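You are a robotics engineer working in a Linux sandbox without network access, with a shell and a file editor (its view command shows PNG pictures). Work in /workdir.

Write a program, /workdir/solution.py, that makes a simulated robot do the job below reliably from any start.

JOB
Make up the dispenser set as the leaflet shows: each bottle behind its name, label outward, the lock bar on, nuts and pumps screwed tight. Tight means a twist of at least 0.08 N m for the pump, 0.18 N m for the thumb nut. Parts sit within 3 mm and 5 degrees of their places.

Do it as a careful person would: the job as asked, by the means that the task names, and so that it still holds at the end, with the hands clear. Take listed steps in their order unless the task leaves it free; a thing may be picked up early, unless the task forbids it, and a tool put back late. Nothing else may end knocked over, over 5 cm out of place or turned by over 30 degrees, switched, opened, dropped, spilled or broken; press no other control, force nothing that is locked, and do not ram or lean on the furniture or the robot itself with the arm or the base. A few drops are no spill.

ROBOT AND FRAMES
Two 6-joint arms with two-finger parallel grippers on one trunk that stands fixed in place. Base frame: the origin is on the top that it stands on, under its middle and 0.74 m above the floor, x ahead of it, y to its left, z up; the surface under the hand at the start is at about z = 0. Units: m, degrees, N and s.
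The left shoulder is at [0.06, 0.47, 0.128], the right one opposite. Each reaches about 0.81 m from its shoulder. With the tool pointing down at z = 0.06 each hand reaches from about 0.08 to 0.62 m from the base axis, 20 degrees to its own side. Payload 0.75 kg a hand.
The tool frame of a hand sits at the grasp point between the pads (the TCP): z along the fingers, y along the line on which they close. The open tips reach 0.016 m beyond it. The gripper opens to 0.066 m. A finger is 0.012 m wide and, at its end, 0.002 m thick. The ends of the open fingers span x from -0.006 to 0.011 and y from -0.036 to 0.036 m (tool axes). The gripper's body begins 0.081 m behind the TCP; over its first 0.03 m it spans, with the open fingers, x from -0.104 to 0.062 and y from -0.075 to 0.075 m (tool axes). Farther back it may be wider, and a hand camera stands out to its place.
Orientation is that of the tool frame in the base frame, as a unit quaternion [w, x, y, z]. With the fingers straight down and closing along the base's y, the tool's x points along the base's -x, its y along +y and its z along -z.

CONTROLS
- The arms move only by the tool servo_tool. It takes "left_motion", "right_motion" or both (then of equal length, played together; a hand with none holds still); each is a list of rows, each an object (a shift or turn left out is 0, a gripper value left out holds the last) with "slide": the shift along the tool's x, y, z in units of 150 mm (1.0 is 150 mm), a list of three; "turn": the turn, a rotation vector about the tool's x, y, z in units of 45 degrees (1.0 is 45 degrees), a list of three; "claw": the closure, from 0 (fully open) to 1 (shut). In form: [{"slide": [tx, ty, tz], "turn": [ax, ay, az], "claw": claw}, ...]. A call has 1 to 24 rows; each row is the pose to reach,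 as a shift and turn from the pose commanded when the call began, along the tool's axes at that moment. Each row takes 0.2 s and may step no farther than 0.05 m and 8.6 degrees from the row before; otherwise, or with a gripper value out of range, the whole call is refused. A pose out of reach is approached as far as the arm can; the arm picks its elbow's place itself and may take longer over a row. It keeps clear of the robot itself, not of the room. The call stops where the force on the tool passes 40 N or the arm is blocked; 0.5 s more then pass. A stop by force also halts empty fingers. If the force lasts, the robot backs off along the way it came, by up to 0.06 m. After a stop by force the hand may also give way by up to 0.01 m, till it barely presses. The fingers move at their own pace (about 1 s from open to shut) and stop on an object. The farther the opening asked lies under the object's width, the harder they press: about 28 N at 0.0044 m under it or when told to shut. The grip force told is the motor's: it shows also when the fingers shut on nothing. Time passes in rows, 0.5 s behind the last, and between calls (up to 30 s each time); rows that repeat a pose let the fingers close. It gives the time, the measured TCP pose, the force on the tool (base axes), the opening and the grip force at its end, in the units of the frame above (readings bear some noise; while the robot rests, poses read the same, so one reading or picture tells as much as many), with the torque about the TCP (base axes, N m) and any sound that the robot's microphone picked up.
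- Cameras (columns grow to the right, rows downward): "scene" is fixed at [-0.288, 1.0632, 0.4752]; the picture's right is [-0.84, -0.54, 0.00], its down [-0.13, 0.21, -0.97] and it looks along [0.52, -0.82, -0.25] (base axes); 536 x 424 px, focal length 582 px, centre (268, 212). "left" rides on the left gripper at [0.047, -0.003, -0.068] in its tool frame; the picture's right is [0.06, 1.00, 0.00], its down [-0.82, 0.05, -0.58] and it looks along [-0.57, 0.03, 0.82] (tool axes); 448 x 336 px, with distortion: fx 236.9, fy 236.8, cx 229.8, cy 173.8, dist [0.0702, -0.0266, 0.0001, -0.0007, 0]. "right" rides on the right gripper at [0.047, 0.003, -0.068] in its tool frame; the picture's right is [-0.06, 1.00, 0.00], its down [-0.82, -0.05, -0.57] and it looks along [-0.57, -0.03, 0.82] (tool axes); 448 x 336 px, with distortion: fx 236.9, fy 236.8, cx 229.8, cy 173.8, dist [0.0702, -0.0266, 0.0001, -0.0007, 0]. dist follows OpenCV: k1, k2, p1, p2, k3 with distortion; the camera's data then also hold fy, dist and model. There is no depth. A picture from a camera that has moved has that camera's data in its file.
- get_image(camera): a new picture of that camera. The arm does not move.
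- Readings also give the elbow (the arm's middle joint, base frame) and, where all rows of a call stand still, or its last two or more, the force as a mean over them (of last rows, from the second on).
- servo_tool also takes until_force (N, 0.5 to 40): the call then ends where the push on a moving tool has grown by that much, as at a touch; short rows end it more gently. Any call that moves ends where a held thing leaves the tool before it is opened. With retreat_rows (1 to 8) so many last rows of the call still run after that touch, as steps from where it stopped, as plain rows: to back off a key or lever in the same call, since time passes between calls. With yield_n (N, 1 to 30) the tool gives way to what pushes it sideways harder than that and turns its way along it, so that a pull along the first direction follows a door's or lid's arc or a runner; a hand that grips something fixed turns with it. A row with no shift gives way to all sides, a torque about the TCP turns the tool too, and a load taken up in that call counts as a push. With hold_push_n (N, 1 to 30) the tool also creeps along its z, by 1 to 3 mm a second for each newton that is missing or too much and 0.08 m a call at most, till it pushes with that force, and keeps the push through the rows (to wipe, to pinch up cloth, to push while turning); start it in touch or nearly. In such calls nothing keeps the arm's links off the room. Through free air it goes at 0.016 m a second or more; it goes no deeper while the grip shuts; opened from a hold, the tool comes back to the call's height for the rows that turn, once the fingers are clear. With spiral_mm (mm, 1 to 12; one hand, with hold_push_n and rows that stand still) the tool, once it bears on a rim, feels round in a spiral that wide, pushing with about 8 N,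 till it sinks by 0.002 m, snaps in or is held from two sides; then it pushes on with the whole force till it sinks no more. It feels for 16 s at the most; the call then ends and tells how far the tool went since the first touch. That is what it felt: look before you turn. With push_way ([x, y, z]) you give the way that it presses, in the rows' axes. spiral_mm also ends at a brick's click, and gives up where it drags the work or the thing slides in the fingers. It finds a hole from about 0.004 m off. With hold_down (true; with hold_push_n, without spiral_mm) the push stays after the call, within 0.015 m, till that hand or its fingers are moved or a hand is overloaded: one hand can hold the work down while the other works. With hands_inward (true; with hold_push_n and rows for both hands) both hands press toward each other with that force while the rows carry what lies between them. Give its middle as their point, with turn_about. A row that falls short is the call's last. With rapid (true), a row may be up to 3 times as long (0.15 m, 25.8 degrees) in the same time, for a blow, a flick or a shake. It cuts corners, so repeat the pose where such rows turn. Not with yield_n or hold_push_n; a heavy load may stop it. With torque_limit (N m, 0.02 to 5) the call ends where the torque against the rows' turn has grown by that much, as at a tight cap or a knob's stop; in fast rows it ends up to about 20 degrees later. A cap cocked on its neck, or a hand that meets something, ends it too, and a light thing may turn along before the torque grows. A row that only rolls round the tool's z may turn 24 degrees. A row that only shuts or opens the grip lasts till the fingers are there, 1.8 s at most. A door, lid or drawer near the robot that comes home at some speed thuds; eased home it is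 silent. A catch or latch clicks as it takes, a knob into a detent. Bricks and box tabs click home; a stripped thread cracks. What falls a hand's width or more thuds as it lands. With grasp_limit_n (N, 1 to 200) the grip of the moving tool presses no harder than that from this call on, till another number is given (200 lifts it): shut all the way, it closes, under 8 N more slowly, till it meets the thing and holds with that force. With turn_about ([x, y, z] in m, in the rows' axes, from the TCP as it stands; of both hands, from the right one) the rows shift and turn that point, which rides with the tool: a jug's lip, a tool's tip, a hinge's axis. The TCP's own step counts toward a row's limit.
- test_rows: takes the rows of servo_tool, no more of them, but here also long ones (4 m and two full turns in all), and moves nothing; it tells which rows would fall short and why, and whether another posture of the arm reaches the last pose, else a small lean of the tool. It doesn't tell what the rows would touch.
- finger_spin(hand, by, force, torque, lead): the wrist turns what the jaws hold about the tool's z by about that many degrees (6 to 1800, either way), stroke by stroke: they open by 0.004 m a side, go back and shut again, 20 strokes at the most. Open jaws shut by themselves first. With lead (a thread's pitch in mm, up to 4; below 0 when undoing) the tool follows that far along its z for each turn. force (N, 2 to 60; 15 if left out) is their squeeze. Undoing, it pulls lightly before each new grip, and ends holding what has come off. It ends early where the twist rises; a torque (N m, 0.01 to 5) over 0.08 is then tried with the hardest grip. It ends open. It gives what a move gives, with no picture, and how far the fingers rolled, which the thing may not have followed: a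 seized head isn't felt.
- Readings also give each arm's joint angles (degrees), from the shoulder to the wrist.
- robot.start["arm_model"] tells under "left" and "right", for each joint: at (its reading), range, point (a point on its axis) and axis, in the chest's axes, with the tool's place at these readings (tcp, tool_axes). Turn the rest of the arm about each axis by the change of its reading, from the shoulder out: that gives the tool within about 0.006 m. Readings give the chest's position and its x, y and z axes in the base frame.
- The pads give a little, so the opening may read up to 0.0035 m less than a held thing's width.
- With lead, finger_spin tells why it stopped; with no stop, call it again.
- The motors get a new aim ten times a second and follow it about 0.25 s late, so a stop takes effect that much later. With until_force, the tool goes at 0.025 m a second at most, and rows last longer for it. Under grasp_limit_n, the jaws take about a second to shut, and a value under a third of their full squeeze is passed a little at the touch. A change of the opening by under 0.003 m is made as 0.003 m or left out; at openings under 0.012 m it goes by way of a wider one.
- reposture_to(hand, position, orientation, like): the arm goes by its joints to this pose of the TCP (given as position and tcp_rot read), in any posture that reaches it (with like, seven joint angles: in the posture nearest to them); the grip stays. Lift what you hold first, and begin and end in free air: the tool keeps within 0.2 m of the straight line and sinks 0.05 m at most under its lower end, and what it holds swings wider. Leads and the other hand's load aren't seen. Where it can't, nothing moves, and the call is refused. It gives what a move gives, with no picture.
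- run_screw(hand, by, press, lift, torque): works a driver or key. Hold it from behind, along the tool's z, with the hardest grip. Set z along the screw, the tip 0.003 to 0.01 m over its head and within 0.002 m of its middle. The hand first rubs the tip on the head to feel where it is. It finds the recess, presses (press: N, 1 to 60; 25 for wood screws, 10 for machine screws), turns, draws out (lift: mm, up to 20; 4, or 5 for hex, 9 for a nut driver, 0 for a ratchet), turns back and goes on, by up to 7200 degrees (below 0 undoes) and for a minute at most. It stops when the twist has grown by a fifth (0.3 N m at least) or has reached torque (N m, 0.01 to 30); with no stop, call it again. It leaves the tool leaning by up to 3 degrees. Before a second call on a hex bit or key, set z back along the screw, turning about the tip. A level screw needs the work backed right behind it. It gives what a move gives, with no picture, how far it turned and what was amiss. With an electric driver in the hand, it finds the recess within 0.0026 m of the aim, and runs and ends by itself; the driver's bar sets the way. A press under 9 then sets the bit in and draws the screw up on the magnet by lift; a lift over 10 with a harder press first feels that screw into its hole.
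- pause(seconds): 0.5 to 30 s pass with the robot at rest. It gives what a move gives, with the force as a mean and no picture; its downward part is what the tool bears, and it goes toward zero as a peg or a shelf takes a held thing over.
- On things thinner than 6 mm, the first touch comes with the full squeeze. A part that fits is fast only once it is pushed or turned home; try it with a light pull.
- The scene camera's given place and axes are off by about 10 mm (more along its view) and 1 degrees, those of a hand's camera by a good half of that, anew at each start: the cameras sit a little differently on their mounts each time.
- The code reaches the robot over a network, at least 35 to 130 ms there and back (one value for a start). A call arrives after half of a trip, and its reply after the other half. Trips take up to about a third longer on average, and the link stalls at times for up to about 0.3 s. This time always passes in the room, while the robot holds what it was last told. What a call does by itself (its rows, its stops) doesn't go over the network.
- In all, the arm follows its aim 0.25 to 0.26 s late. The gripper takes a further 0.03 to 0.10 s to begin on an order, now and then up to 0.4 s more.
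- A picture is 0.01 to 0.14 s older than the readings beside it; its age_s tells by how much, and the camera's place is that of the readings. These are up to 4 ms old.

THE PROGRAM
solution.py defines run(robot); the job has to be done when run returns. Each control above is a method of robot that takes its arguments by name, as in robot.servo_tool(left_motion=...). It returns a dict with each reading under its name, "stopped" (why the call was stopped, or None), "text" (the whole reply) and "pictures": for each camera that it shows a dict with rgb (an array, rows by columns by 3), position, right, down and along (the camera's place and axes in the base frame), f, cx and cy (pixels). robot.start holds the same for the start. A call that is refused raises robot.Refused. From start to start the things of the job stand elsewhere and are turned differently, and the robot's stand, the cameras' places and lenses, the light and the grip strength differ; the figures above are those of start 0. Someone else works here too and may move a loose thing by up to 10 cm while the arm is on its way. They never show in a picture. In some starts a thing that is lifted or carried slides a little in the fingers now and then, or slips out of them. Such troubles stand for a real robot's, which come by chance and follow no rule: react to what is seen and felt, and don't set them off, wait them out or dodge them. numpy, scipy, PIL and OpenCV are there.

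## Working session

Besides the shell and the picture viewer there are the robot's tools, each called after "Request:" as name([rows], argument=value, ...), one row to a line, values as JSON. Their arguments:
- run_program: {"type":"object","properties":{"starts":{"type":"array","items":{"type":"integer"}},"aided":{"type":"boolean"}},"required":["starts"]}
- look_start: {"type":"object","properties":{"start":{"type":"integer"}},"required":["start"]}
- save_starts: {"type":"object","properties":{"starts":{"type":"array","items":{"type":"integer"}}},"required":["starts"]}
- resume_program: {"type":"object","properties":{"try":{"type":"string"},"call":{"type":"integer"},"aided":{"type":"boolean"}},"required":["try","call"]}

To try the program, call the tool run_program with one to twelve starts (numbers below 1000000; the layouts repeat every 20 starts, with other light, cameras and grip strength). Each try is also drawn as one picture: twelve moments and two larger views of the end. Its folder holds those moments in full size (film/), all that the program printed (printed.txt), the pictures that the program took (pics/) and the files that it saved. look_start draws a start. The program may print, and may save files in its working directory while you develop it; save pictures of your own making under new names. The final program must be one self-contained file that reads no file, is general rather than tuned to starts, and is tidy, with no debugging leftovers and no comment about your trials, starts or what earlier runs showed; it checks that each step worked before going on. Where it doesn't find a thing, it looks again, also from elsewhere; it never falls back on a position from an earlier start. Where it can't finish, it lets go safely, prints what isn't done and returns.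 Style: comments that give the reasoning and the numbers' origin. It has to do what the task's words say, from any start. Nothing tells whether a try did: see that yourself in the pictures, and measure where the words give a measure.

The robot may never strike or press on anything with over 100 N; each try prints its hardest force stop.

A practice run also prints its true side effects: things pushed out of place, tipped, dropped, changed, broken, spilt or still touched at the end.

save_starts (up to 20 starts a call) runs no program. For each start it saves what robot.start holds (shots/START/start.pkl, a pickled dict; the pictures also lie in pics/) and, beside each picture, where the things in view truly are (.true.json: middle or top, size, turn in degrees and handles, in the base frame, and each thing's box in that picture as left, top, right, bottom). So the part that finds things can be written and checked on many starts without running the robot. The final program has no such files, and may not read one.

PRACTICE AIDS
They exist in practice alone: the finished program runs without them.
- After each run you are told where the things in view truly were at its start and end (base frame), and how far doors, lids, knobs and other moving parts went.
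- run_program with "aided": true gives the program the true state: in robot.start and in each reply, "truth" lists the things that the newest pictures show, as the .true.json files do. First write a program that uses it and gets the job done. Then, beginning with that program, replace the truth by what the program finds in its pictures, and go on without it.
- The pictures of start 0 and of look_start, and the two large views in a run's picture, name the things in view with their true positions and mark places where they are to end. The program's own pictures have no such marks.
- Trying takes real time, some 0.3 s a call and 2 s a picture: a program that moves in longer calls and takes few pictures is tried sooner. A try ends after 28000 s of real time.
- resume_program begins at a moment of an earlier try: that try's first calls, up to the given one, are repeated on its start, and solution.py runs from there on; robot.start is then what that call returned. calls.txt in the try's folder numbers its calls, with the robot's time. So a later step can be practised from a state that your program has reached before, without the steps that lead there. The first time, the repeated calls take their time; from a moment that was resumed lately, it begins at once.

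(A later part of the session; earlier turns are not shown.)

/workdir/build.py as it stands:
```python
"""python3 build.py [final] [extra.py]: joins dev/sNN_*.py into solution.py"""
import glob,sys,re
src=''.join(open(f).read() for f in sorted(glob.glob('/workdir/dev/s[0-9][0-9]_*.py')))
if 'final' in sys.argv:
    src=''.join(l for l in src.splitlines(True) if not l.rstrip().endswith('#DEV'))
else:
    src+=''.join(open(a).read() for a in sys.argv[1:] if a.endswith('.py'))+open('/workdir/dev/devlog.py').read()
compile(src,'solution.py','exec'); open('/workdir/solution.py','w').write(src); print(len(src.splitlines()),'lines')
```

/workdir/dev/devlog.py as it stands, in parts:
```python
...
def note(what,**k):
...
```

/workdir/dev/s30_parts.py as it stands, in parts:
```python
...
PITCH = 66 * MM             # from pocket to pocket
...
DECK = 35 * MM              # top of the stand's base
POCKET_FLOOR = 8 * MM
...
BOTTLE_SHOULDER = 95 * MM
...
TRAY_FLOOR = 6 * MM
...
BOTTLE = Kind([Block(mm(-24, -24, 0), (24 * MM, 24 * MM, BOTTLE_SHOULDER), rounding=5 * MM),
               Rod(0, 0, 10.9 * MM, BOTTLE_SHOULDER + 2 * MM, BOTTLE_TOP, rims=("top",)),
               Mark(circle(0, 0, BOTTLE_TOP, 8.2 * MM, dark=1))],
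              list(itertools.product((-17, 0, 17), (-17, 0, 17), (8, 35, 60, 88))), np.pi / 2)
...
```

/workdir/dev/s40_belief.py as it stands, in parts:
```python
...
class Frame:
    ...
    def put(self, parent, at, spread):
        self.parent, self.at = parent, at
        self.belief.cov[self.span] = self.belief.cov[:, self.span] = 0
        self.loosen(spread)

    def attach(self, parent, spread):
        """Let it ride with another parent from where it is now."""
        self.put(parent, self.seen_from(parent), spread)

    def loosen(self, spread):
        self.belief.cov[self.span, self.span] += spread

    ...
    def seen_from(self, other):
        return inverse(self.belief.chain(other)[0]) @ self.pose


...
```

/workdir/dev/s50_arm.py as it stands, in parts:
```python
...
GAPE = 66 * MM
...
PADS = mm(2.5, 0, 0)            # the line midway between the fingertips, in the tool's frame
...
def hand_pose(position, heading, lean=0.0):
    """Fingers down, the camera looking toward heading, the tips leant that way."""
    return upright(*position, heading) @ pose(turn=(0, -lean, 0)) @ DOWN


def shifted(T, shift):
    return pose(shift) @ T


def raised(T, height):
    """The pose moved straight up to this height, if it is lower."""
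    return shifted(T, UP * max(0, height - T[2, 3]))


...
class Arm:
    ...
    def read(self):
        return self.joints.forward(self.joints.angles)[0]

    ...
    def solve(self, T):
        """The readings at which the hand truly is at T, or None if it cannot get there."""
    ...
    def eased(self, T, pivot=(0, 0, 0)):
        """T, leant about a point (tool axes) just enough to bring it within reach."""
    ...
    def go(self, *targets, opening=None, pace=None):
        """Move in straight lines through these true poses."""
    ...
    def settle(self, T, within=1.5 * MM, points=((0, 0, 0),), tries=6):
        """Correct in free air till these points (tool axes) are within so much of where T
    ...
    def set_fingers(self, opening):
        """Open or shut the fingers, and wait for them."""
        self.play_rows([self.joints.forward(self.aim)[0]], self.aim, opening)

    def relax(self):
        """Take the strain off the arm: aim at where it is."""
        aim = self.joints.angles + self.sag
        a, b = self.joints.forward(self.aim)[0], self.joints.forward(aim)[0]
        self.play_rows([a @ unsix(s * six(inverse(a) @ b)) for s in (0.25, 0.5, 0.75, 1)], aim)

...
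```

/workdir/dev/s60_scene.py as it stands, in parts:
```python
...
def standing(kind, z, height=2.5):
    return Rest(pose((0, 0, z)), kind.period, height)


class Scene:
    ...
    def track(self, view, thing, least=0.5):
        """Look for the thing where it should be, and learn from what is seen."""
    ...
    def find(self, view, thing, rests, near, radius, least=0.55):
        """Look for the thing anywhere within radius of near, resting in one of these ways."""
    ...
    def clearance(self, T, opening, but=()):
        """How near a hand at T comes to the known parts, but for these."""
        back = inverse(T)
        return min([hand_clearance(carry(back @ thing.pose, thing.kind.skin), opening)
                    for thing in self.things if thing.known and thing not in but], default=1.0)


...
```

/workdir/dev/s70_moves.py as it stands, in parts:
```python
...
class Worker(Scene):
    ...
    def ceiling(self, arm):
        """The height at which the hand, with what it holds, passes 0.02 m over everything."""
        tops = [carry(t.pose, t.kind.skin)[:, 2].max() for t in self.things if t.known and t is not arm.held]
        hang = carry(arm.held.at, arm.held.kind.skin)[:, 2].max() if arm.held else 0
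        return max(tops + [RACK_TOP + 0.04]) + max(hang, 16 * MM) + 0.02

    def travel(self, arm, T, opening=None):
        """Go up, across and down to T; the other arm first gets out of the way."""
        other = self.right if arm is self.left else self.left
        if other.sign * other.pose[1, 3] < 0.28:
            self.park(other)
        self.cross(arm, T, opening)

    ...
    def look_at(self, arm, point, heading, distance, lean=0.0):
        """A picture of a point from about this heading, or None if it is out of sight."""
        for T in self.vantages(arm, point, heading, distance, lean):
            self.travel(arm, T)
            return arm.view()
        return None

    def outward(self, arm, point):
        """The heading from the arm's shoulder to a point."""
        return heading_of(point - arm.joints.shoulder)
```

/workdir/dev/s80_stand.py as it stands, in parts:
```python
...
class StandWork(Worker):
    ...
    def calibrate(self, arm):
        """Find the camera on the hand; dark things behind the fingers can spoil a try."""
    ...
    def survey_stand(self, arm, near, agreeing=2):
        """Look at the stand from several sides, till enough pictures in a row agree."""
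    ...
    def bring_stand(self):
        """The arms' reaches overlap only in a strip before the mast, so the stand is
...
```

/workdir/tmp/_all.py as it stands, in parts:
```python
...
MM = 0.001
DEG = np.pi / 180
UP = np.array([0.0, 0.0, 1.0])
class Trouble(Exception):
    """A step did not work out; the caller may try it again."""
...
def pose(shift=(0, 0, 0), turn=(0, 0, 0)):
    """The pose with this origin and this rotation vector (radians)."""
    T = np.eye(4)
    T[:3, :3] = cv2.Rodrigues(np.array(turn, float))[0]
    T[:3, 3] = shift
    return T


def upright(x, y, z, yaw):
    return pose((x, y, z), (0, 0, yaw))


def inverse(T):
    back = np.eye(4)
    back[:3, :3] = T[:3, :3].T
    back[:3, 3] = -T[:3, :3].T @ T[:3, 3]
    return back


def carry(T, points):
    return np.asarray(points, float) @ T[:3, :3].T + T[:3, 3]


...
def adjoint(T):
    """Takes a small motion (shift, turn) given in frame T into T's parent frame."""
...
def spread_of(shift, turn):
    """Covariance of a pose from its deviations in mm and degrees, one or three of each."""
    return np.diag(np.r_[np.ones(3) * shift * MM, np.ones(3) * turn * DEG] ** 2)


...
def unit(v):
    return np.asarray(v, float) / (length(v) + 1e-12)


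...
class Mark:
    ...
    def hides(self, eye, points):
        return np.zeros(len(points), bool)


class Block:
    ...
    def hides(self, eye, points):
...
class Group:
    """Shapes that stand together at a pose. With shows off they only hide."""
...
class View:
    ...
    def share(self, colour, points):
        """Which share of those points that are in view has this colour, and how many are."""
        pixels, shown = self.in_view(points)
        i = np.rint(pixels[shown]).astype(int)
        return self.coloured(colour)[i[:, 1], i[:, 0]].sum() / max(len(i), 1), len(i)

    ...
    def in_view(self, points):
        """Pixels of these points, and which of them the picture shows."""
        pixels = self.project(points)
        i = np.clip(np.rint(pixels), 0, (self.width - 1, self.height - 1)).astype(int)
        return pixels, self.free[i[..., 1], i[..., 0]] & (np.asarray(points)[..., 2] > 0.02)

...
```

```bash
cd /workdir && cat dev/devlog.py replay.py tmp/h2.py tmp/vm.py; ls runs/010_start9 runs/010_start9/pics; cat runs/010_start9/dev.txt | head -60
```

```text
# ================================================================ DEV ONLY
import pickle, time, os
class _Dev:
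    views=[]; log=[]; scene=None; calls=0; replies=[]; truth={}; lines=[]
def _f(v,k=1): return '['+' '.join('%.1f'%(x*k) for x in np.ravel(v))+']'
def _p(T): return '%s yaw %.1f tilt %.1f'%(_f(T[:3,3],1000),yaw_of(T)/DEG,min(tilt_of(T),np.pi-tilt_of(T))/DEG)
def say(*a): _Dev.lines.append('%3d '%_Dev.calls+' '.join(str(x) for x in a))
def _flush(view):
    if getattr(view,'drawn',None) is None: return
    s=2; im=cv2.resize(((view.rgb[:,:,::-1]/255.)**.7*255).astype(np.uint8),None,fx=s,fy=s,interpolation=cv2.INTER_CUBIC)
    for i,(px,col,text) in enumerate(view.drawn):
        for p in px: cv2.circle(im,tuple(np.rint(((p+.5)*s-.5)*16).astype(int)),18,col,-1,cv2.LINE_AA,4)
        cv2.putText(im,text,(4,im.shape[0]-8-24*i),0,.7,col,2)
    cv2.putText(im,str(view.call)+' '+view.arm.side,(4,24),0,.8,(0,255,255),2)
    cv2.imwrite('v%03d.jpg'%view.call,im,[1,88])
def note(what,**k):
    if what=='scene': _Dev.scene=k['scene']
    elif what=='view':
        for v in _Dev.views: _flush(v)
        v=k['view']; v.drawn=[]; v.call=_Dev.calls or (0 if v.arm.side=='left' else 999); _Dev.views=[v]
    elif what=='fit':
        v,f=k['view'],k['fit']
        if f is None: say('  ',k['name'],'NOT FOUND'); v.drawn.append(([],(0,0,255),k['name']+' none')); return
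        free=v.free
        if k['name']=='fingers': v.free=v.whole
        px=v.visible_edges(k['shape'],f.at)[1]; v.free=free
        text='%s r%.2f m%.2f n%d c%.2f s%.0f'%(k['name'],getattr(f,'rating',f.match),f.match,f.count,getattr(f,'share',0),getattr(f,'surprise',0))
        v.drawn.append((px,((0,255,0),(255,255,0),(255,0,255))[len(v.drawn)%3] if k['ok'] else (0,0,255),text))
        t=k.get('thing'); extra=''
        if t is not None:
            extra=_p(v.pose@f.at) if t.parent is None or t.parent not in (v.arm.hand,) else 'in hand '+_f(six(DOWN@v.arm.camera.at@f.at)/[MM,MM,MM,DEG,DEG,DEG])
        say('  ',v.arm.side[0],'OK ' if k['ok'] else 'BAD',text,extra)
        _Dev.log.append(dict(call=v.call,name=k['name'],side=v.arm.side,at=f.at,info=f.info,ok=k['ok'],angles=v.arm.joints.angles.copy(),opening=v.arm.opening,mount=v.arm.camera.at.copy(),match=f.match,
            held=v.arm.held.name if v.arm.held else None,zeros=v.arm.joints.zeros.copy(),world=None if t is None else t.pose,inhand=t is not None and t.parent is v.arm.hand,placed=t is not None and t.parent is _Dev.scene.stand))
    elif what=='go':
        d=k['at'][:3,3]-k['T'][:3,3]; r=_Dev.replies[-1][2]
        say(k['side'][0],'go',_f(k['T'][:3,3],1000),'hd %.0f lean %.0f'%(heading_of(-k['T'][:3,0])/DEG,180-tilt_of(k['T'])/DEG),'off',_f(d,1000),_f(six(k['at']@inverse(k['T']))[3:]/DEG),'F',r[k['side']+'_wrist_force'],'op',r[k['side']+'_opening'],k['stopped'] or '')
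    else: say(what,{a:(_p(b) if getattr(b,'shape',0)==(4,4) else np.round(b,4).tolist() if isinstance(b,(np.ndarray,float)) else b) for a,b in k.items()})
class _Recorder:
    def __init__(s,robot): s._r=robot; s.start=robot.start; s.Refused=robot.Refused; _Dev.replies.append(('start',{},s._strip(robot.start)))
    def _strip(s,r):
        r=dict(r); r['pictures']={c:{a:b for a,b in p.items() if a!='rgb'} for c,p in (r.get('pictures') or {}).items()}; return r
    def __getattr__(s,name):
        def call(**k):
            _Dev.calls+=1
            try: r=getattr(s._r,name)(**k)
            except s.Refused as e:
                _Dev.replies.append((name,k,str(e))); say('REFUSED',name,str(e)[:300]); raise
            _Dev.replies.append((name,k,s._strip(r)))
            if name not in('get_image',) and (name!='servo_tool' or len(k)>1 or r['stopped']):
                t=r['text']; own=[l for l in t.split('\n') if not l.startswith(('left_','right_','chest','time_s','left joints','right joints'))]
                say('CALL',name,{a:b for a,b in k.items() if 'motion' not in a},'t',r.get('time_s'),' | '.join(own)[:600])
            return r
        return call
_run=run
def run(robot):
    t0=time.time()
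    try: _run(_Recorder(robot))
    except BaseException:
        import traceback; say(traceback.format_exc()); raise
    finally:
        for v in _Dev.views: _flush(v)
        if _Dev.scene:
            for a in _Dev.scene.arms: say(a.side,'zeros',_f(a.joints.zeros/DEG),'mount',_f((a.camera.at-a.told_mount)[:3,3],1000),'sag',_f(a.sag/DEG))
            for t in _Dev.scene.things:
                if t.known: say(t.name,_p(t.pose))
        say('real',round(time.time()-t0),'cpu',round(time.process_time()))
        open('dev.txt','w').write('\n'.join(_Dev.lines)+'\n'); pickle.dump(dict(replies=_Dev.replies,log=_Dev.log),open('log.pkl','wb'))
"""python3 replay.py RUN_DIR : runs solution.py against the recorded replies (in tmp/replay)."""
import sys,os,pickle,glob,shutil,numpy as np,cv2
class Done(BaseException): pass
class Fake:
    class Refused(Exception): pass
    def __init__(s,d):
        s.d=d; s.R=pickle.load(open(d+'/log.pkl','rb'))['replies']; s.i=0; s.start=s.load(0)
    def load(s,i):
        r=dict(s.R[i][2]); r['pictures']={c:dict(p,rgb=cv2.imread('%s/pics/%03d_%s.png'%(s.d,i,c))[:,:,::-1].copy()) for c,p in r['pictures'].items()}; return r
    def __getattr__(s,name):
        def call(**k):
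            s.i+=1
            if s.i>=len(s.R) or s.R[s.i][0]!=name: print('diverged at',s.i,name); raise Done()
            if isinstance(s.R[s.i][2],str): raise s.Refused(s.R[s.i][2])
            return s.load(s.i)
        return call
if __name__=='__main__':
    d=os.path.abspath(sys.argv[1]); out='/workdir/tmp/replay'+(sys.argv[2] if len(sys.argv)>2 else '')
    shutil.rmtree(out,ignore_errors=True); os.makedirs(out); os.chdir(out)
    g={}; exec(compile(open('/workdir/solution.py').read(),'/workdir/solution.py','exec'),g)
    try: g['run'](Fake(d))
    except Done: pass
import sys; sys.path.insert(0,'dev'); sys.path.insert(0,'.')
from geo import *
from replay import Fake
def patch(v,at,o,a,b,na,nb):
    P=np.array(o)+np.linspace(0,1,nb)[:,None,None]*b+np.linspace(0,1,na)[None,:,None]*a
    px=v.project(carry(at,P)).astype(np.float32); return cv2.remap(v.rgb,px,None,cv2.INTER_LINEAR)
rows=[]
for s in(19,9,17,4):
    F=Fake(f'runs/010_start{s}'); log=pickle.load(open(f'runs/010_start{s}/log.pkl','rb'))['log']; r=[]
    for e in log[-2:]:
        v=View(F.load(e['call'])['pictures'][e['side']]); sg=np.sign(inverse(e['at'])[1,3])
        r.append(patch(v,e['at'],mm(sg*137,sg*40,35),mm(-sg*274,0,0),mm(0,0,-35),822,105))
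    rows.append(np.hstack(r))
sys.argv=['']; import g1
it=g1.collect('bottle',[('006_start9',9),('004_start10',10)],.33); r=[]
for e in it:
    eye=inverse(e['at'])[:3,3]
    if -eye[1]-.024>.1*length(eye): r.append(patch(e['v'],e['at'],mm(-24,-24,95),mm(48,0,0),mm(0,0,-95),137,285))
r=(r*12)[:12]; rows.append(np.hstack(r))
cv2.imwrite('tmp/m.png',((np.vstack(rows)[:,:,::-1]/255)**.7*255).astype(np.uint8))
"""vm.py DIR cols scale [calls... | a-b]"""
import sys,glob,cv2,numpy as np,os
d=sys.argv[1]; fs=sorted(glob.glob(d+'/v*.jpg')); n=lambda f:int(os.path.basename(f)[1:-4])
if len(sys.argv)>4:
    sel=[]
    for a in sys.argv[4:]:
        lo,hi=(a.split('-')*2)[:2]; sel+=[f for f in fs if int(lo)<=n(f)<=int(hi)]
    fs=sel
cols=int(sys.argv[2]); s=float(sys.argv[3])
ims=[cv2.resize(cv2.imread(f),(int(448*s),int(336*s)),interpolation=cv2.INTER_AREA) for f in fs]
while len(ims)%cols: ims.append(ims[0]*0)
cv2.imwrite('/workdir/tmp/m.png',np.vstack([np.hstack(ims[i:i+cols]) for i in range(0,len(ims),cols)]))
runs/010_start9:
calls.txt
dev.txt
film
film.png
log.pkl
pics
printed.txt
solution.py
v000.jpg
v003.jpg
v005.jpg
v007.jpg
v010.jpg
v012.jpg
v014.jpg
v017.jpg
v028.jpg
v030.jpg
v033.jpg
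v999.jpg

runs/010_start9/pics:
000_left.json
000_left.png
000_right.json
000_right.png
000_scene.json
000_scene.png
004_left.json
004_left.png
006_left.json
006_left.png
009_left.json
009_left.png
013_right.json
013_right.png
015_right.json
015_right.png
018_right.json
018_right.png
022_left.json
022_left.png
035_left.json
035_left.png
038_left.json
038_left.png
042_right.json
042_right.png
  0    l OK  fingers r0.96 m0.96 n152 c0.00 s0 
  0    r OK  fingers r0.92 m0.92 n135 c0.00 s0 
  1 r go [330.0 -320.0 240.0] hd -0 lean 0 off [-2.9 -1.7 -0.4] [0.5 0.3 0.5] F [4.0, 2.8, 3.0] op 0.066 
  2 l go [296.4 134.4 286.8] hd -55 lean 15 off [0.9 -0.4 -3.7] [0.8 0.0 0.3] F [0.7, 1.0, -2.8] op 0.066 
  3    l OK  find stand r0.81 m0.81 n459 c0.00 s3 [345.7 22.6 -0.6] yaw -0.8 tilt 3.2
  4 l go [376.2 82.8 244.5] hd -111 lean 5 off [-0.2 1.5 -0.8] [0.2 -0.1 0.0] F [-7.0, 6.4, -4.8] op 0.066 
  5    l OK  stand r0.77 m0.80 n534 c0.00 s8 [356.6 27.9 3.9] yaw -3.5 tilt 1.6
  6 l go [260.9 43.2 230.9] hd -12 lean 15 off [2.4 -0.9 -7.8] [1.1 -0.1 -0.1] F [3.9, -7.4, 2.7] op 0.066 
  7    l OK  stand r0.81 m0.82 n379 c0.00 s2 [356.8 23.9 2.2] yaw -0.4 tilt 0.4
  8 l go [330.0 320.0 240.0] hd -0 lean 0 off [0.2 0.3 -3.3] [-0.2 0.2 -0.1] F [4.5, -2.5, 1.6] op 0.066 
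  9 r go [291.4 -84.6 286.8] hd 59 lean 15 off [0.3 -1.5 -1.5] [0.1 -0.3 0.1] F [-3.6, -5.6, -3.4] op 0.066 
 10    r OK  stand r0.83 m0.84 n443 c0.00 s5 [354.3 41.7 1.3] yaw 3.8 tilt 2.5
 11 r go [406.6 -63.8 227.4] hd 114 lean 17 off [0.4 -2.0 1.2] [0.2 0.2 -0.0] F [-9.3, -7.7, -3.7] op 0.066 
 12    r OK  stand r0.82 m0.83 n496 c0.00 s3 [363.2 30.5 -1.4] yaw 1.8 tilt 1.0
 13 r go [274.6 10.0 230.8] hd 13 lean 15 off [1.2 1.9 -6.9] [-0.4 0.2 0.1] F [4.1, 10.5, 3.0] op 0.066 
 14    r OK  stand r0.81 m0.82 n358 c0.00 s2 [365.8 32.6 1.6] yaw 2.1 tilt 0.2
 14 berth {'goal': '[215.0 0.0 0.0] yaw 10.0 tilt 0.0', 'spare': 0.018}
 15 r go [330.0 -320.0 240.0] hd -0 lean 0 off [-1.1 0.5 -2.2] [0.8 0.0 0.6] F [3.4, 3.0, 1.0] op 0.066 
 16 l go [247.9 27.2 170.0] hd -0 lean 0 off [0.6 1.7 -0.5] [0.3 -0.4 0.2] F [-2.4, 7.7, -1.8] op 0.066 
 17    l OK  stand r0.77 m0.79 n512 c0.00 s6 [368.7 32.6 -1.6] yaw 2.3 tilt 0.1
 18 l go [247.4 28.4 75.0] hd -0 lean 0 off [0.7 -1.1 0.2] [0.4 -0.2 -0.1] F [0.0, -0.1, 1.4] op 0.066 
 19 l go [247.4 28.4 66.0] hd -0 lean 0 off [0.5 -0.2 -1.4] [0.4 -0.3 -0.2] F [-0.1, -0.9, 0.9] op 0.066 
 21 l go [97.4 -21.2 66.0] hd -0 lean 0 off [44.0 7.6 -3.5] [0.9 -2.4 3.6] F [10.0, 6.9, -4.5] op 0.0117 
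 22 l go [57.8 -27.8 66.0] hd -0 lean 0 off [44.1 4.7 -3.9] [0.7 -2.4 3.5] F [10.4, 9.5, -0.3] op 0.0117 
 23 l go [53.7 -26.0 66.0] hd -0 lean 0 off [40.6 2.2 -3.8] [0.6 -2.2 3.3] F [10.1, -1.2, -3.3] op 0.0117 
 24 l go [56.4 -23.5 66.0] hd -0 lean 0 off [37.8 -0.2 -3.7] [-0.0 -2.4 3.3] F [10.2, -12.0, 2.4] op 0.0117 
 26 dragged {'at': '[212.9 -1.0 -0.0] yaw 9.8 tilt 0.0'}
 27 l go [173.4 120.5 286.8] hd -72 lean 15 off [-2.5 -0.5 -4.0] [0.2 -0.4 -0.1] F [1.4, -4.9, 2.1] op 0.066 
 28    l OK  stand r0.84 m0.85 n456 c0.00 s2 [214.5 2.5 -0.1] yaw 11.5 tilt 0.5
 29 l go [214.1 96.1 174.1] hd -90 lean 25 off [-0.4 1.6 -0.2] [0.1 -0.4 0.2] F [0.3, -0.4, 1.3] op 0.066 
 30    l OK  stand r0.82 m0.82 n628 c0.00 s1 [214.2 0.0 0.5] yaw 11.5 tilt 0.3
 31 l go [330.0 320.0 240.0] hd -0 lean 0 off [-4.1 -1.6 2.7] [-1.0 -0.4 -0.4] F [-2.7, 1.5, -3.0] op 0.066 
 32 r go [214.3 -96.4 174.2] hd 90 lean 25 off [-1.1 -2.9 -0.7] [0.1 -0.3 -0.3] F [-0.5, -0.8, 2.1] op 0.066 
 33    r OK  stand r0.76 m0.77 n585 c0.00 s3 [214.8 -2.3 -0.7] yaw 11.5 tilt 0.5
 34 r go [330.0 -320.0 240.0] hd -0 lean 0 off [-2.7 -0.7 0.3] [0.8 -0.1 -0.1] F [-4.1, -1.7, -2.9] op 0.066 
 34 left zeros [1.9 0.1 -0.1 -4.4 -0.4 4.5] mount [4.9 -3.2 1.4] sag [-0.1 -0.2 0.2 0.3 -0.2 -0.1]
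 34 right zeros [1.0 0.1 0.1 -2.5 -0.1 1.8] mount [4.8 4.2 -6.7] sag [0.0 0.0 0.0 0.0 0.0 0.0]
 34 stand [215.6 -0.2 0.2] yaw 11.6 tilt 0.0
 34 real 32 cpu 6
```

```bash
cd /workdir && python3 - <<'E'
s=open('replay.py').read()
s=s.replace("""        r=dict(s.R[i][2]); r['pictures']={c:dict(p,rgb=cv2.imread('%s/pics/%03d_%s.png'%(s.d,i,c))[:,:,::-1].copy()) for c,p in r['pictures'].items()}; return r""",
"""        r=dict(s.R[i][2])
        files=sorted((f for f in glob.glob(s.d+'/pics/*.png') if not os.path.basename(f).startswith('000_')),key=lambda f:int(os.path.basename(f).split('_')[0]))
        k=sum(1 for x in s.R[1:i] if not isinstance(x[2],str) and x[2]['pictures'])
        r['pictures']={c:dict(p,rgb=cv2.imread('%s/pics/000_%s.png'%(s.d,c) if i==0 else files[k])[:,:,::-1].copy()) for c,p in r['pictures'].items()}; return r""")
open('replay.py','w').write(s)
E
cat dev/geo.py tmp/g1.py dev/dbg.py dev/bundle.py
```

```text
from bundle import *
G=load('00','10','20'); globals().update(G)
M0={'left':unsix(np.array([47.3,-3.1,-67.9,-28.02,-26.52,83.61])*[MM,MM,MM,DEG,DEG,DEG]),'right':unsix(np.array([47.3,3.1,-67.9,-26.84,-28.59,90.22])*[MM,MM,MM,DEG,DEG,DEG])}
def mkfing(g,o):
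    rows=[]
    for s in(-1,1):
        P=lambda x,y,z: np.array([x+g['x0'],s*(o*500+y),z+g['z0']])*MM
        A,A2,B=P(g['w'],g['y0'],16),P(g['w'],g['y1'],16),P(-g['w'],g['y0'],16); C=P(g['xc'],g['yc'],-24); D=P(g['xd'],g['yd'],-24)
        rows+=[stroke(A,B,(0,s,0)),stroke(A2,A2+.8*(C-A2),(-1,0,0)),stroke(B,B+.9*(D-B),(0,s,0))]
    return Group([Mark(np.vstack(rows),(0,0,-1))])
FG={'w': 4.85, 'y0': 0.0, 'y1': 2.0, 'xc': 12.82, 'yc': 19.65, 'xd': -19.12, 'yd': 3.85, 'x0': 2.5, 'z0': 0.0}
def cube(r,st): a=np.arange(-r,r+1e-9,st); return np.array(list(itertools.product(a,a,a)))
def fitmount(v,h,o,g=FG):
    ex=inverse(M0[h]); A=adjoint(M0[h]); sp=A@np.diag(np.array([4*MM]*3+[.5*DEG]*3)**2)@A.T; sh=mkfing(g,o)
    fs=[v.fit(sh,at,sp,reach=10,expected=ex) for at in v.search(sh,[ex],cube(16*MM,2*MM),best=4)]
    f=max(fs,key=lambda f:f.match); return f,sp,ex
def maskfing(v,at,o):
    for s in(-1,1):
        P=np.array([(6.2,-.8,17),(6.2,4,17),(-4.6,-.8,17),(-4.6,4,17),(14.5,-.8,-24),(14.5,22,-24),(-19,3,-24),(-19,22,-24),(17,-.8,-38),(17,50,-30),(-35,3,-60),(-35,50,-60)])
        P=np.c_[P[:,0],s*(o*500+P[:,1]),P[:,2]]*MM
        px=v.project(carry(at,P)); m=np.zeros(v.free.shape,np.uint8); cv2.fillConvexPoly(m,cv2.convexHull(px.astype(np.int32)),1)
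        v.free&=cv2.dilate(m,np.ones((5,5),np.uint8))==0
def mm(*a): return np.array(a,float)*MM
def mkstand(g,arg=None):
    H=g['H']; sh=[Block(mm(-g['L'],-g['W'],0),mm(g['L'],g['W'],H))]
    for k in(-1,0,1):
        x=k*g['pitch']; a=g['pk']
        sh.append(Mark(outline([mm(x+i*a,j*a,H-g['ch']) for i,j in((-1,-1),(1,-1),(1,1),(-1,1))],1)))
    sh[0].hides=lambda eye,p,b=Block(mm(-g['L'],-g['W'],0),mm(g['L'],g['W'],H-g['ch'])):b.hides(eye,p)
    for k in(-1,1):
        sh+=[Rod(*mm(k*g['px'],0,g['pr'],H,g['sh'])),Rod(*mm(k*g['px'],0,g['sr'],g['sh'],g['tip']),rims=('top',))]
    return Group(sh)
SG=dict(L=137,W=40,H=32,pitch=66,pk=24.7,ch=1.5,px=122,pr=6,sh=104,sr=3,tip=127)
import sys; sys.path.insert(0,'dev')
from geo import *
def mkbottle(g,arg=None):
    w=g['w']
    return Group([Block(mm(-w,-w,0),mm(w,w,g['H']),g['r']*MM),Rod(0,0,*mm(g['nr'],g['H']+2,g['top']),rims=('top',)),Mark(circle(0,0,*mm(g['top'],g['ir']),1))])
BG=dict(w=24,H=95,r=3.5,nr=11,top=123,ir=8.5)
def mknut(g,arg=None):
    return Group([Rod(0,0,*mm(13,g['f'],g['top'])),Rod(0,0,*mm(g['hr'],0,g['f']),rims=('foot',)),Mark(circle(0,0,*mm(g['top'],g['ir']),1))])
NG=dict(f=8,top=19,hr=7,ir=3)
def mkbar(g,arg=None):
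    sh=[Block(mm(-137,-g['W'],0),mm(137,g['W'],8))]
    sh+=[Mark(circle(*mm(k*g['p'],0,8,g['hr']))) for k in(-1,0,1)]+[Mark(circle(*mm(k*g['px'],0,8,g['er']),1)) for k in(-1,1)]
    return Group(sh)
LG=dict(W=22,p=66,hr=12.3,px=122,er=3.75)
def mkpump(g,arg=None):
    return Group([Rod(0,0,*mm(16,0,g['c'])),Rod(0,0,*mm(g['sr'],g['c'],g['h0']),rims=()),Rod(0,0,*mm(g['hr'],g['h0'],g['top'])),
      Block(mm(-g['nw'],-29,g['n0']),mm(g['nw'],-g['hr'],g['n1']))])
PG=dict(c=19,sr=7,h0=29,hr=11.5,top=40,nw=3.5,n0=31,n1=38)
MK={'bottle':(mkbottle,BG),'nut':(mknut,NG),'bar':(mkbar,LG),'pump':(mkpump,PG)}
def collect(kind,runs,near=.24):
    items=[]; mk,g=MK[kind]
    a=np.arange(-.03,.031,.003); XY=np.array([(x,y,z) for x in a for y in a for z in(-.008,0,.008)])
    for run,s in runs:
        st=pickle.load(open(f'shots/{s}/start.pkl','rb')); L=pickle.load(open(f'runs/{run}/log.pkl','rb'))
        mount={h:fitmount(View(st['pictures'][h]),h,st[h+'_opening'])[0].at for h in M0}
        for i,e in enumerate(L):
            if 'pic' not in e or e['h']=='scene' or e['tag'] in('sweep','claw','held') or not e['truth']: continue
            h=e['h']; v=View(e['pic']); maskfing(v,mount[h],e['r'][h+'_opening']); cam=tool(G,e['r'],h)@inverse(mount[h])
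            for t in e['truth']:
                if not t['name'].endswith(kind) or t['tilt']>3: continue
                W=upright(*t['centre'][:2],t['foot_top_z'][0],t['yaw']*DEG)
                if kind=='pump': W=W@pose((0,.0065,.08))
                ex=inverse(cam)@W
                if length(ex[:3,3])>near: continue
                sh=mk(g)
                A=adjoint(inverse(ex)); sp=A@np.diag(np.array([12*MM]*3+[3*DEG]*3)**2)@A.T
                c=v.search(sh,[ex@upright(0,0,0,d*DEG) for d in(-4,0,4)],XY@cam[:3,:3],best=5,slack=3)
                fs=[v.fit(sh,at,sp,reach=10,expected=ex) for at in c]; f=max(fs,key=lambda f:f.match*f.count**.3)
                if f.match>.55 and f.count>25: items.append(dict(v=v,at=f.at,spread=sp,expected=ex,tag=f'{s}/{i} {f.match:.2f}'))
    return items
def crop(e,sh,n=300):
    v=e['v']; rows,px,_,_=v.visible_edges(sh,e['at']); lo,hi=px.min(0),px.max(0); c=(lo+hi)/2; r=max(hi-lo)/2+8; s=n/(2*r)
    M=np.array([[s,0,n/2-s*c[0]],[0,s,n/2-s*c[1]]]); im=cv2.warpAffine(((v.rgb[:,:,::-1]/255.)**.6*255).astype(np.uint8),M,(n,n),flags=cv2.INTER_CUBIC)
    for p in px: cv2.circle(im,tuple(np.rint((M@[*p,1])*16).astype(int)),16,(0,0,255),-1,cv2.LINE_AA,4)
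    cv2.putText(im,e.get('tag',''),(3,14),0,.45,(0,255,255),1); return im
if __name__=='__main__':
    ims=[]
    for kind,free in(('bottle',['H','r','nr','top','ir']),('nut',['f','hr','ir']),('bar',['W','p','hr','px','er']),('pump',['c','sr','h0','hr','top','nw','n0','n1'])):
        items=collect(kind,[('006_start9',9),('004_start10',10)],{'bar':.3,'nut':.2,'pump':.2}.get(kind,.25)); print(kind,len(items))
        g=bundle(G,MK[kind][0],MK[kind][1],free,items,iters=6)
        items.sort(key=lambda e:-e['fit'].count)
        ims+=[crop(e,MK[kind][0](g)) for e in (items*6)[:6]]
    grid(ims,6)
import sys,os,pickle,json,glob,time
sys.path.insert(0,'/workdir/tmp')
import numpy as np, cv2
from mont import mont
np.set_printoptions(suppress=True,precision=2,linewidth=220)
def load(*names):
    src=''.join(open(f).read() for f in sorted(glob.glob('/workdir/dev/s[0-9][0-9]_*.py')) if not names or os.path.basename(f)[1:3] in names)
    g={}; exec(compile(src,'/workdir/tmp/_all.py','exec'),g); open('/workdir/tmp/_all.py','w').write(src); return g
def draw(v,items,s=2,text='',gamma=0.7):
    im=cv2.resize(((v.rgb[:,:,::-1]/255.)**gamma*255).astype(np.uint8),None,fx=s,fy=s,interpolation=cv2.INTER_CUBIC)
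    for shape,at,col in items:
        rows,px,n,sg=v.visible_edges(shape,at)
        for p in px: cv2.circle(im,tuple(np.rint(((p+.5)*s-.5)*16).astype(int)),int(7*s),col,-1,cv2.LINE_AA,4)
    cv2.putText(im,text,(4,im.shape[0]-6),0,0.25*s+0.1,(0,255,255),1)
    return im
def grid(ims,cols,out='/workdir/tmp/m.png'):
    ims=list(ims)
    while len(ims)%cols: ims.append(ims[0]*0)
    cv2.imwrite(out,np.vstack([np.hstack(ims[i:i+cols]) for i in range(0,len(ims),cols)]))
from dbg import *
from scipy.spatial import cKDTree
def bundle(G,make,geo,free,items,iters=4,width=1.0,sig=3.0,verbose=True):
    """items: dicts with v, at, spread, expected, arg ; make(geo,arg)->shape ; geo in mm"""
    carry,inverse,six,unsix=G['carry'],G['inverse'],G['six'],G['unsix']
    geo=dict(geo); g0=dict(geo)
    for it in range(iters):
        H=np.eye(len(free))/sig**2; b=np.array([(g0[k]-geo[k])/sig**2 for k in free]); ms=[]
        for e in items:
            v=e['v']; shape=make(geo,e.get('arg'))
            f=v.fit(shape,e['at'],e['spread'],reach=3,expected=e.get('expected')); at=e['at']=f.at; e['fit']=f; ms.append(f.match)
            rows,px,nr,sg=v.visible_edges(shape,at)
            e['back']=None
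            if len(rows)<10: continue
            off,clear=v.steps(px,nr,sg,4); P=rows[:,:3]; seen=carry(at,P)
            pull=nr*v.f/seen[:,2:]; pull=np.c_[pull,-(pull*seen[:,:2]).sum(1)/seen[:,2]]@at[:3,:3]
            Jp=np.c_[pull,np.cross(P,pull)]; Jg=[]
            eye=inverse(at)[:3,3]; tn=rows[:,3:6]/np.linalg.norm(rows[:,3:6],axis=1)[:,None]
            key=lambda r: np.c_[r[:,:3],0.001*r[:,3:6]/np.linalg.norm(r[:,3:6],axis=1)[:,None]]
            for k in free:
                r2=make({**geo,k:geo[k]+0.1},e.get('arg')).edges(eye); d,i=cKDTree(key(r2)).query(key(rows))
                dv=r2[i,:3]-P; t2=r2[i,3:6]/np.linalg.norm(r2[i,3:6],axis=1)[:,None]; tm=(tn+t2); tm/=np.linalg.norm(tm,axis=1)[:,None]
                dv-=tm*(dv*tm).sum(1)[:,None]
                Jg.append((dv*pull).sum(1)/0.1*(d<0.001))
            Jg=np.array(Jg).T
            near=clear*np.exp(-.5*(off/width)**2); tot=near.sum(1); aim=(near*off).sum(1)/(tot+1e-9); w=tot/(tot+.25)/(1.5*width)**2
            pr=np.linalg.inv(e['spread']); ast=six(inverse(e['expected'])@at) if e.get('expected') is not None else np.zeros(6)
            A=Jp.T@(w[:,None]*Jp)+pr; B=Jp.T@(w[:,None]*Jg); bp=Jp.T@(w*aim)-pr@ast
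            e['back']=(A,B,bp)
            H+=Jg.T@(w[:,None]*Jg)-B.T@np.linalg.solve(A,B); b+=Jg.T@(w*aim)-B.T@np.linalg.solve(A,bp)
        d=np.linalg.solve(H,b)*1.3
        for e in items:
            if e['back']: A,B,bp=e['back']; e['at']=e['at']@unsix(np.linalg.solve(A,bp-B@d))
        for k,x in zip(free,d): geo[k]+=x
        if verbose and (it==iters-1 or it%3==0): print('match %.3f'%np.mean(ms),{k:round(float(geo[k]),2) for k in free})
    if verbose: print('sd',dict(zip(free,np.sqrt(np.diag(np.linalg.inv(H))).round(2).tolist())))
    return geo
def tool(G,r,h):
    q=r[h+'_tcp_rot']; return G['pose'](r[h+'_position'],G['Rotation'].from_quat([*q[1:],q[0]]).as_rotvec())
```

View /workdir/start0/pics/000_scene.png

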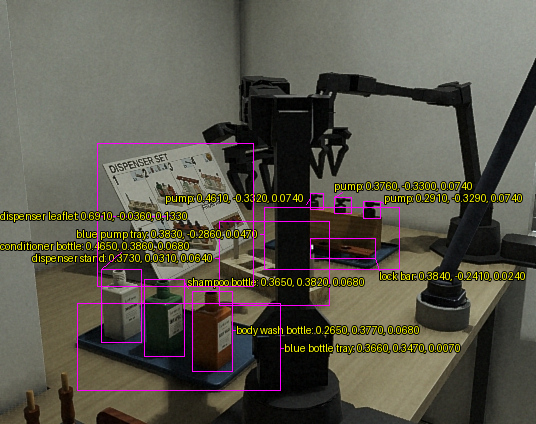

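```bash
cd /workdir && sed -i "s/v.search(sh,\[ex\],cube(16\*MM,2\*MM),best=4)/v.search(sh,[(ex,cube(16*MM,2*MM))],best=4)/" dev/geo.py && sed -i "s/c=v.search(sh,\[ex@upright(0,0,0,d\*DEG) for d in(-4,0,4)\],XY@cam\[:3,:3\],best=5,slack=3)/c=v.search(sh,[(ex@upright(0,0,0,d*DEG),XY@cam[:3,:3]) for d in(-4,0,4)],best=5,slack=3)/" tmp/g1.py && sed -i "s/G=load('00','10','20')/G=load('00','10','20','30')/" dev/geo.py && python3 tmp/h2.py && echo ok
```

```text
ok
```

View /workdir/tmp/m.png

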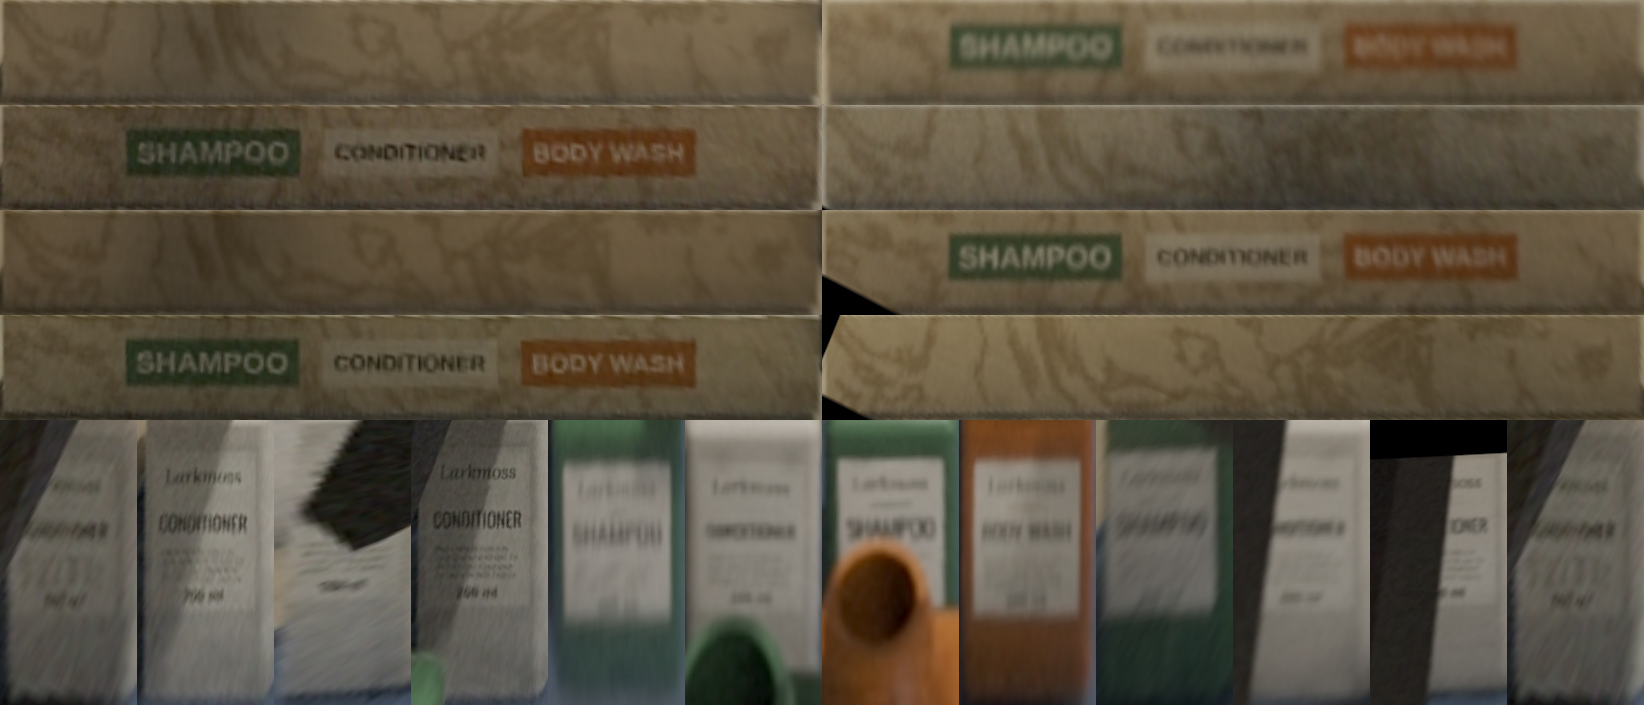

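```bash
cd /workdir && cat > dev/s84_hands.py <<'E'


# ---------------------------------------------------------------- taking and carrying

def grip_at(x, z, heading, lean=0.0):
    """A hand's pose, in a part's frame, with the point between its pads at x, 0, z."""
    return hand_pose((x, 0, z), heading, lean) @ pose(-PADS)


class Handling(StandWork):
    def sweep(self, arm, place):
        """Pictures of the surroundings of a place, from one side after another."""
        for turn, distance, lean in ((55, 0.3, 15), (-45, 0.3, 10), (0, 0.27, 0), (90, 0.3, 20),
                                     (-90, 0.3, 20), (20, 0.4, 15)):
            heading = self.outward(arm, place) + arm.sign * turn * DEG
            view = self.look_at(arm, np.r_[place[:2], 0.05], heading, distance, lean * DEG)
            if view is not None:
                yield view

    def sight(self, view, thing, place, radius):
        """See the thing where it was, or else search the picture for it."""
        return thing.known and self.track(view, thing) or self.find(view, thing, RESTS[thing.kind], place, radius)

    def choose_grip(self, arm, thing, grips, goal, opening):
        """The first of these grips that is in reach and clear both where the thing is and at its goal."""
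        for grip in grips:
            ends = [arm.eased(at @ grip, grip_tip) for at in (thing.pose, goal) for grip_tip in [inverse(grip)[:3, 3]]]
            # The roll keeps 6 degrees in hand for the corrections to come.
            if all(arm.solve(T @ pose(turn=(0, 0, d * DEG))) is not None for T in ends for d in (-6, 0, 6)) \
                    and self.clearance(ends[0], opening, but=[thing]) > 2 * MM:
                return grip
        raise Trouble(f"there is no way to take the {thing.name}")

    def pick(self, arm, thing, grip, width, opening=GAPE, within=2 * MM):
        """Take the thing with the hand at grip in its frame, looking twice on the way down."""
        self.travel(arm, arm.eased(raised(thing.pose @ grip, self.ceiling(arm))), opening)
        for height in (0.03, 0):
            if not self.track(arm.view(), thing):
                raise Trouble(f"the {thing.name} is no longer where it was seen")
            arm.go(shifted(thing.pose @ grip, height * UP), pace=0.02)
        arm.settle(thing.pose @ grip, within)
        arm.set_fingers(0)
        note("gripped", opening=arm.opening, squeeze=arm.squeeze)  #DEV
        if not width - 4.5 * MM < arm.opening < width + 2 * MM:
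            raise Trouble(f"the fingers missed the {thing.name}")
        # The fingers centre the thing between them.
        at = thing.seen_from(arm.hand)
        at[1, 3] = inverse(grip)[1, 3]
        thing.put(arm.hand, at, 0)
        arm.held = thing
        self.allow_slide(arm, (1.5, 0.5, 1.5), (1.5, 1.5, 2))

    def allow_slide(self, arm, shift, turn):
        """The held thing may have moved by so much (mm, degrees; tool axes) between the pads."""
        back = adjoint(inverse(arm.held.at))
        arm.held.loosen(back @ spread_of(shift, turn) @ back.T)

    def check_hold(self, arm, view=None):
        """See that the thing is still in the hand, and how it sits there."""
        thing, view = arm.held, view or arm.view()
        self.allow_slide(arm, (0.7, 0.2, 1.5), (0.3, 1, 0.3))
        if not self.track(view, thing):
            self.allow_slide(arm, (4, 0.5, 6), (1, 6, 3))
            if not self.track(view, thing):
                raise Trouble(f"the {thing.name} has slipped")
        return view

    def hand_for(self, arm, goal, height=0.0):
        """The hand's pose that puts what it holds so high over a pose on the stand."""
        T = self.stand.pose @ shifted(goal, height * UP) @ inverse(arm.held.at)
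        return arm.eased(T, arm.held.at[:3, 3])

    def release(self, arm, opening, spread):
        """Let go of what stands on the stand by now, and go straight up."""
        thing = arm.held
        arm.relax()
        arm.set_fingers(opening)
        thing.attach(self.stand, spread)
        arm.held = None
        arm.go(arm.eased(raised(arm.pose, self.ceiling(arm))), pace=0.02)
E
cat > dev/s86_bottles.py <<'E'


# ---------------------------------------------------------------- names and bottles

NAME_PLATE = np.array(list(itertools.product(range(-26, 27, 4), (-40,), (14, 17, 20, 23, 26)))) * MM
LABEL = np.array([[(x, -24, z) for x in range(-13, 14, 2)] for z in range(42, 76)]) * MM
BOTTLE_FOOT = np.array(list(itertools.product((-24, 24), (-24, 24), (0,)))) * MM
RESTS = {BOTTLE: [standing(BOTTLE, TRAY_FLOOR - 2 * MM)]}


class BottleWork(Handling):
    def read_names(self):
        """Find the side that bears the names. Each name's plate has its bottle's colour."""
        stand = self.stand
        for lean, arm in itertools.product((25, 35, 15), self.arms):
            view = self.look_at(arm, stand.middle, -arm.sign * 90 * DEG, 0.25, lean * DEG)
            if view is None or not self.track(view, stand):
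                continue
            if arm.camera.seen_from(stand)[1, 3] > 0:
                stand.turn(np.pi)
            at = stand.seen_from(arm.camera)
            plates = [carry(at, NAME_PLATE + (k * PITCH, 0, 0)) for k in (-1, 0, 1)]
            shares = [[view.share(colour, plate)[0] for plate in plates] for colour in ("green", "orange")]
            note("names", shares=np.array(shares))  #DEV
            green, orange = np.argmax(shares, axis=1)
            if green != orange and np.max(shares, axis=1).min() > 0.25:
                for bottle, k in zip(self.bottles, (green, 3 - green - orange, orange)):
                    bottle.goal = pose(((k - 1) * PITCH, 0, POCKET_FLOOR))
                return
        raise Trouble("the names on the stand were not found")

    def lettering(self, view, bottle):
        """For each face in sight, by its turn from the front: how much darker the line
        of the name (0.058 m up) is than the blank lines over and under it."""
        at, screens, found = bottle.seen_from(view.arm.camera), Group(self.screens(bottle)), {}
        eye = inverse(at)[:3, 3]
        for turn in np.arange(4) * np.pi / 2:
            face = upright(0, 0, 0, turn)
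            points = carry(face, LABEL)
            pixels, shown = view.in_view(carry(at, points))
            shown &= ~screens.hides(eye, points.reshape(-1, 3)).reshape(shown.shape)
            columns = shown.all(0)
            if unit(eye - points.mean((0, 1))) @ face[:3, 1] > -0.12 or columns.mean() < 0.5:
                continue
            lines = cv2.remap(view.tones[..., 0].copy(), pixels.astype(np.float32), None, cv2.INTER_LINEAR)
            lines = np.convolve(lines[:, columns].mean(1), np.ones(3) / 3, "valid")
            found[turn] = max(1 - lines[k] / min(lines[:k].max(), lines[k:].max()) for k in range(10, 22))
        note("lettering", name=bottle.name, faces={round(t / DEG): round(float(v), 3) for t, v in found.items()})  #DEV
        return found

    def find_label(self, view, bottle):
        """Take the face on which the picture shows the label for the bottle's front."""
        faces = self.lettering(view, bottle)
        if max(faces.values(), default=0) < 0.07:
            return False
        bottle.turn(max(faces, key=faces.get))
        return True

    def locate_bottle(self, bottle):
        place = bottle.middle if bottle.known else np.array([0.36, 0.33, 0])
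        for view in self.sweep(self.left, place):
            for other in self.bottles:
                if other is not bottle and not other.known:
                    self.sight(view, other, place, 0.2)
            if self.sight(view, bottle, place, 0.2) and self.find_label(view, bottle):
                return
        raise Trouble(f"the {bottle.name} was not found")

    def set_bottle(self, bottle):
        arm, goal = self.left, bottle.goal
        self.locate_bottle(bottle)
        # The tips go 0.018 m under the shoulder, no more, so as to fit between two bottles.
        # Looking across the stand, the camera sees it on both sides of the bottle.
        grips = [grip_at(0, BOTTLE_SHOULDER - 2 * MM, h * DEG) for h in (90, -90, 0, 180)]
        self.pick(arm, bottle, self.choose_grip(arm, bottle, grips, self.stand.pose @ goal, GAPE), 48 * MM)
        arm.go(shifted(arm.pose, 0.03 * UP))
        self.check_hold(arm)
        depth = DECK - POCKET_FLOOR
        self.travel(arm, self.hand_for(arm, goal, self.ceiling(arm) - BOTTLE_SHOULDER - POCKET_FLOOR))
        for height in (depth + 0.03, depth + 0.006):
            if not self.track(self.check_hold(arm), self.stand):
                raise Trouble("the stand is no longer where it was seen")
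            arm.go(self.hand_for(arm, goal, height), pace=0.015)
        self.track(self.check_hold(arm), self.stand)
        arm.settle(self.hand_for(arm, goal, depth + 0.006), 1.3 * MM, carry(bottle.at, BOTTLE_FOOT))
        for height in (depth - 0.008, 0, -0.006):
            arm.go(self.hand_for(arm, goal, height), pace=0.006)
            note("bottle", at=bottle.seen_from(self.stand))  #DEV
        self.track(self.check_hold(arm), self.stand)
        note("bottle", at=bottle.seen_from(self.stand))  #DEV
        self.release(arm, 55 * MM, spread_of((1, 1, 3), 1))
        view = arm.view()
        self.track(view, self.stand)
        self.track(view, bottle)
        note("bottle", at=bottle.seen_from(self.stand))  #DEV
E
cat > dev/t2.py <<'E'
def run(robot):
    job = BottleWork(robot)
    for arm in job.arms: job.calibrate(arm)
    job.survey_stand(job.left, np.array([0.37, 0.03, 0]), 3)
    job.survey_stand(job.right, job.stand.middle, 3)
    job.bring_stand()
    job.read_names()
    for b in job.bottles:
        job.set_bottle(b)
    for view in job.sweep(job.left, job.stand.middle):
        job.track(view,job.stand)
        for b in job.bottles:
            job.track(view,b); job.lettering(view,b); note('bottle',at=b.seen_from(job.stand))
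E
python3 build.py dev/t2.py
```

```text
1555 lines
```

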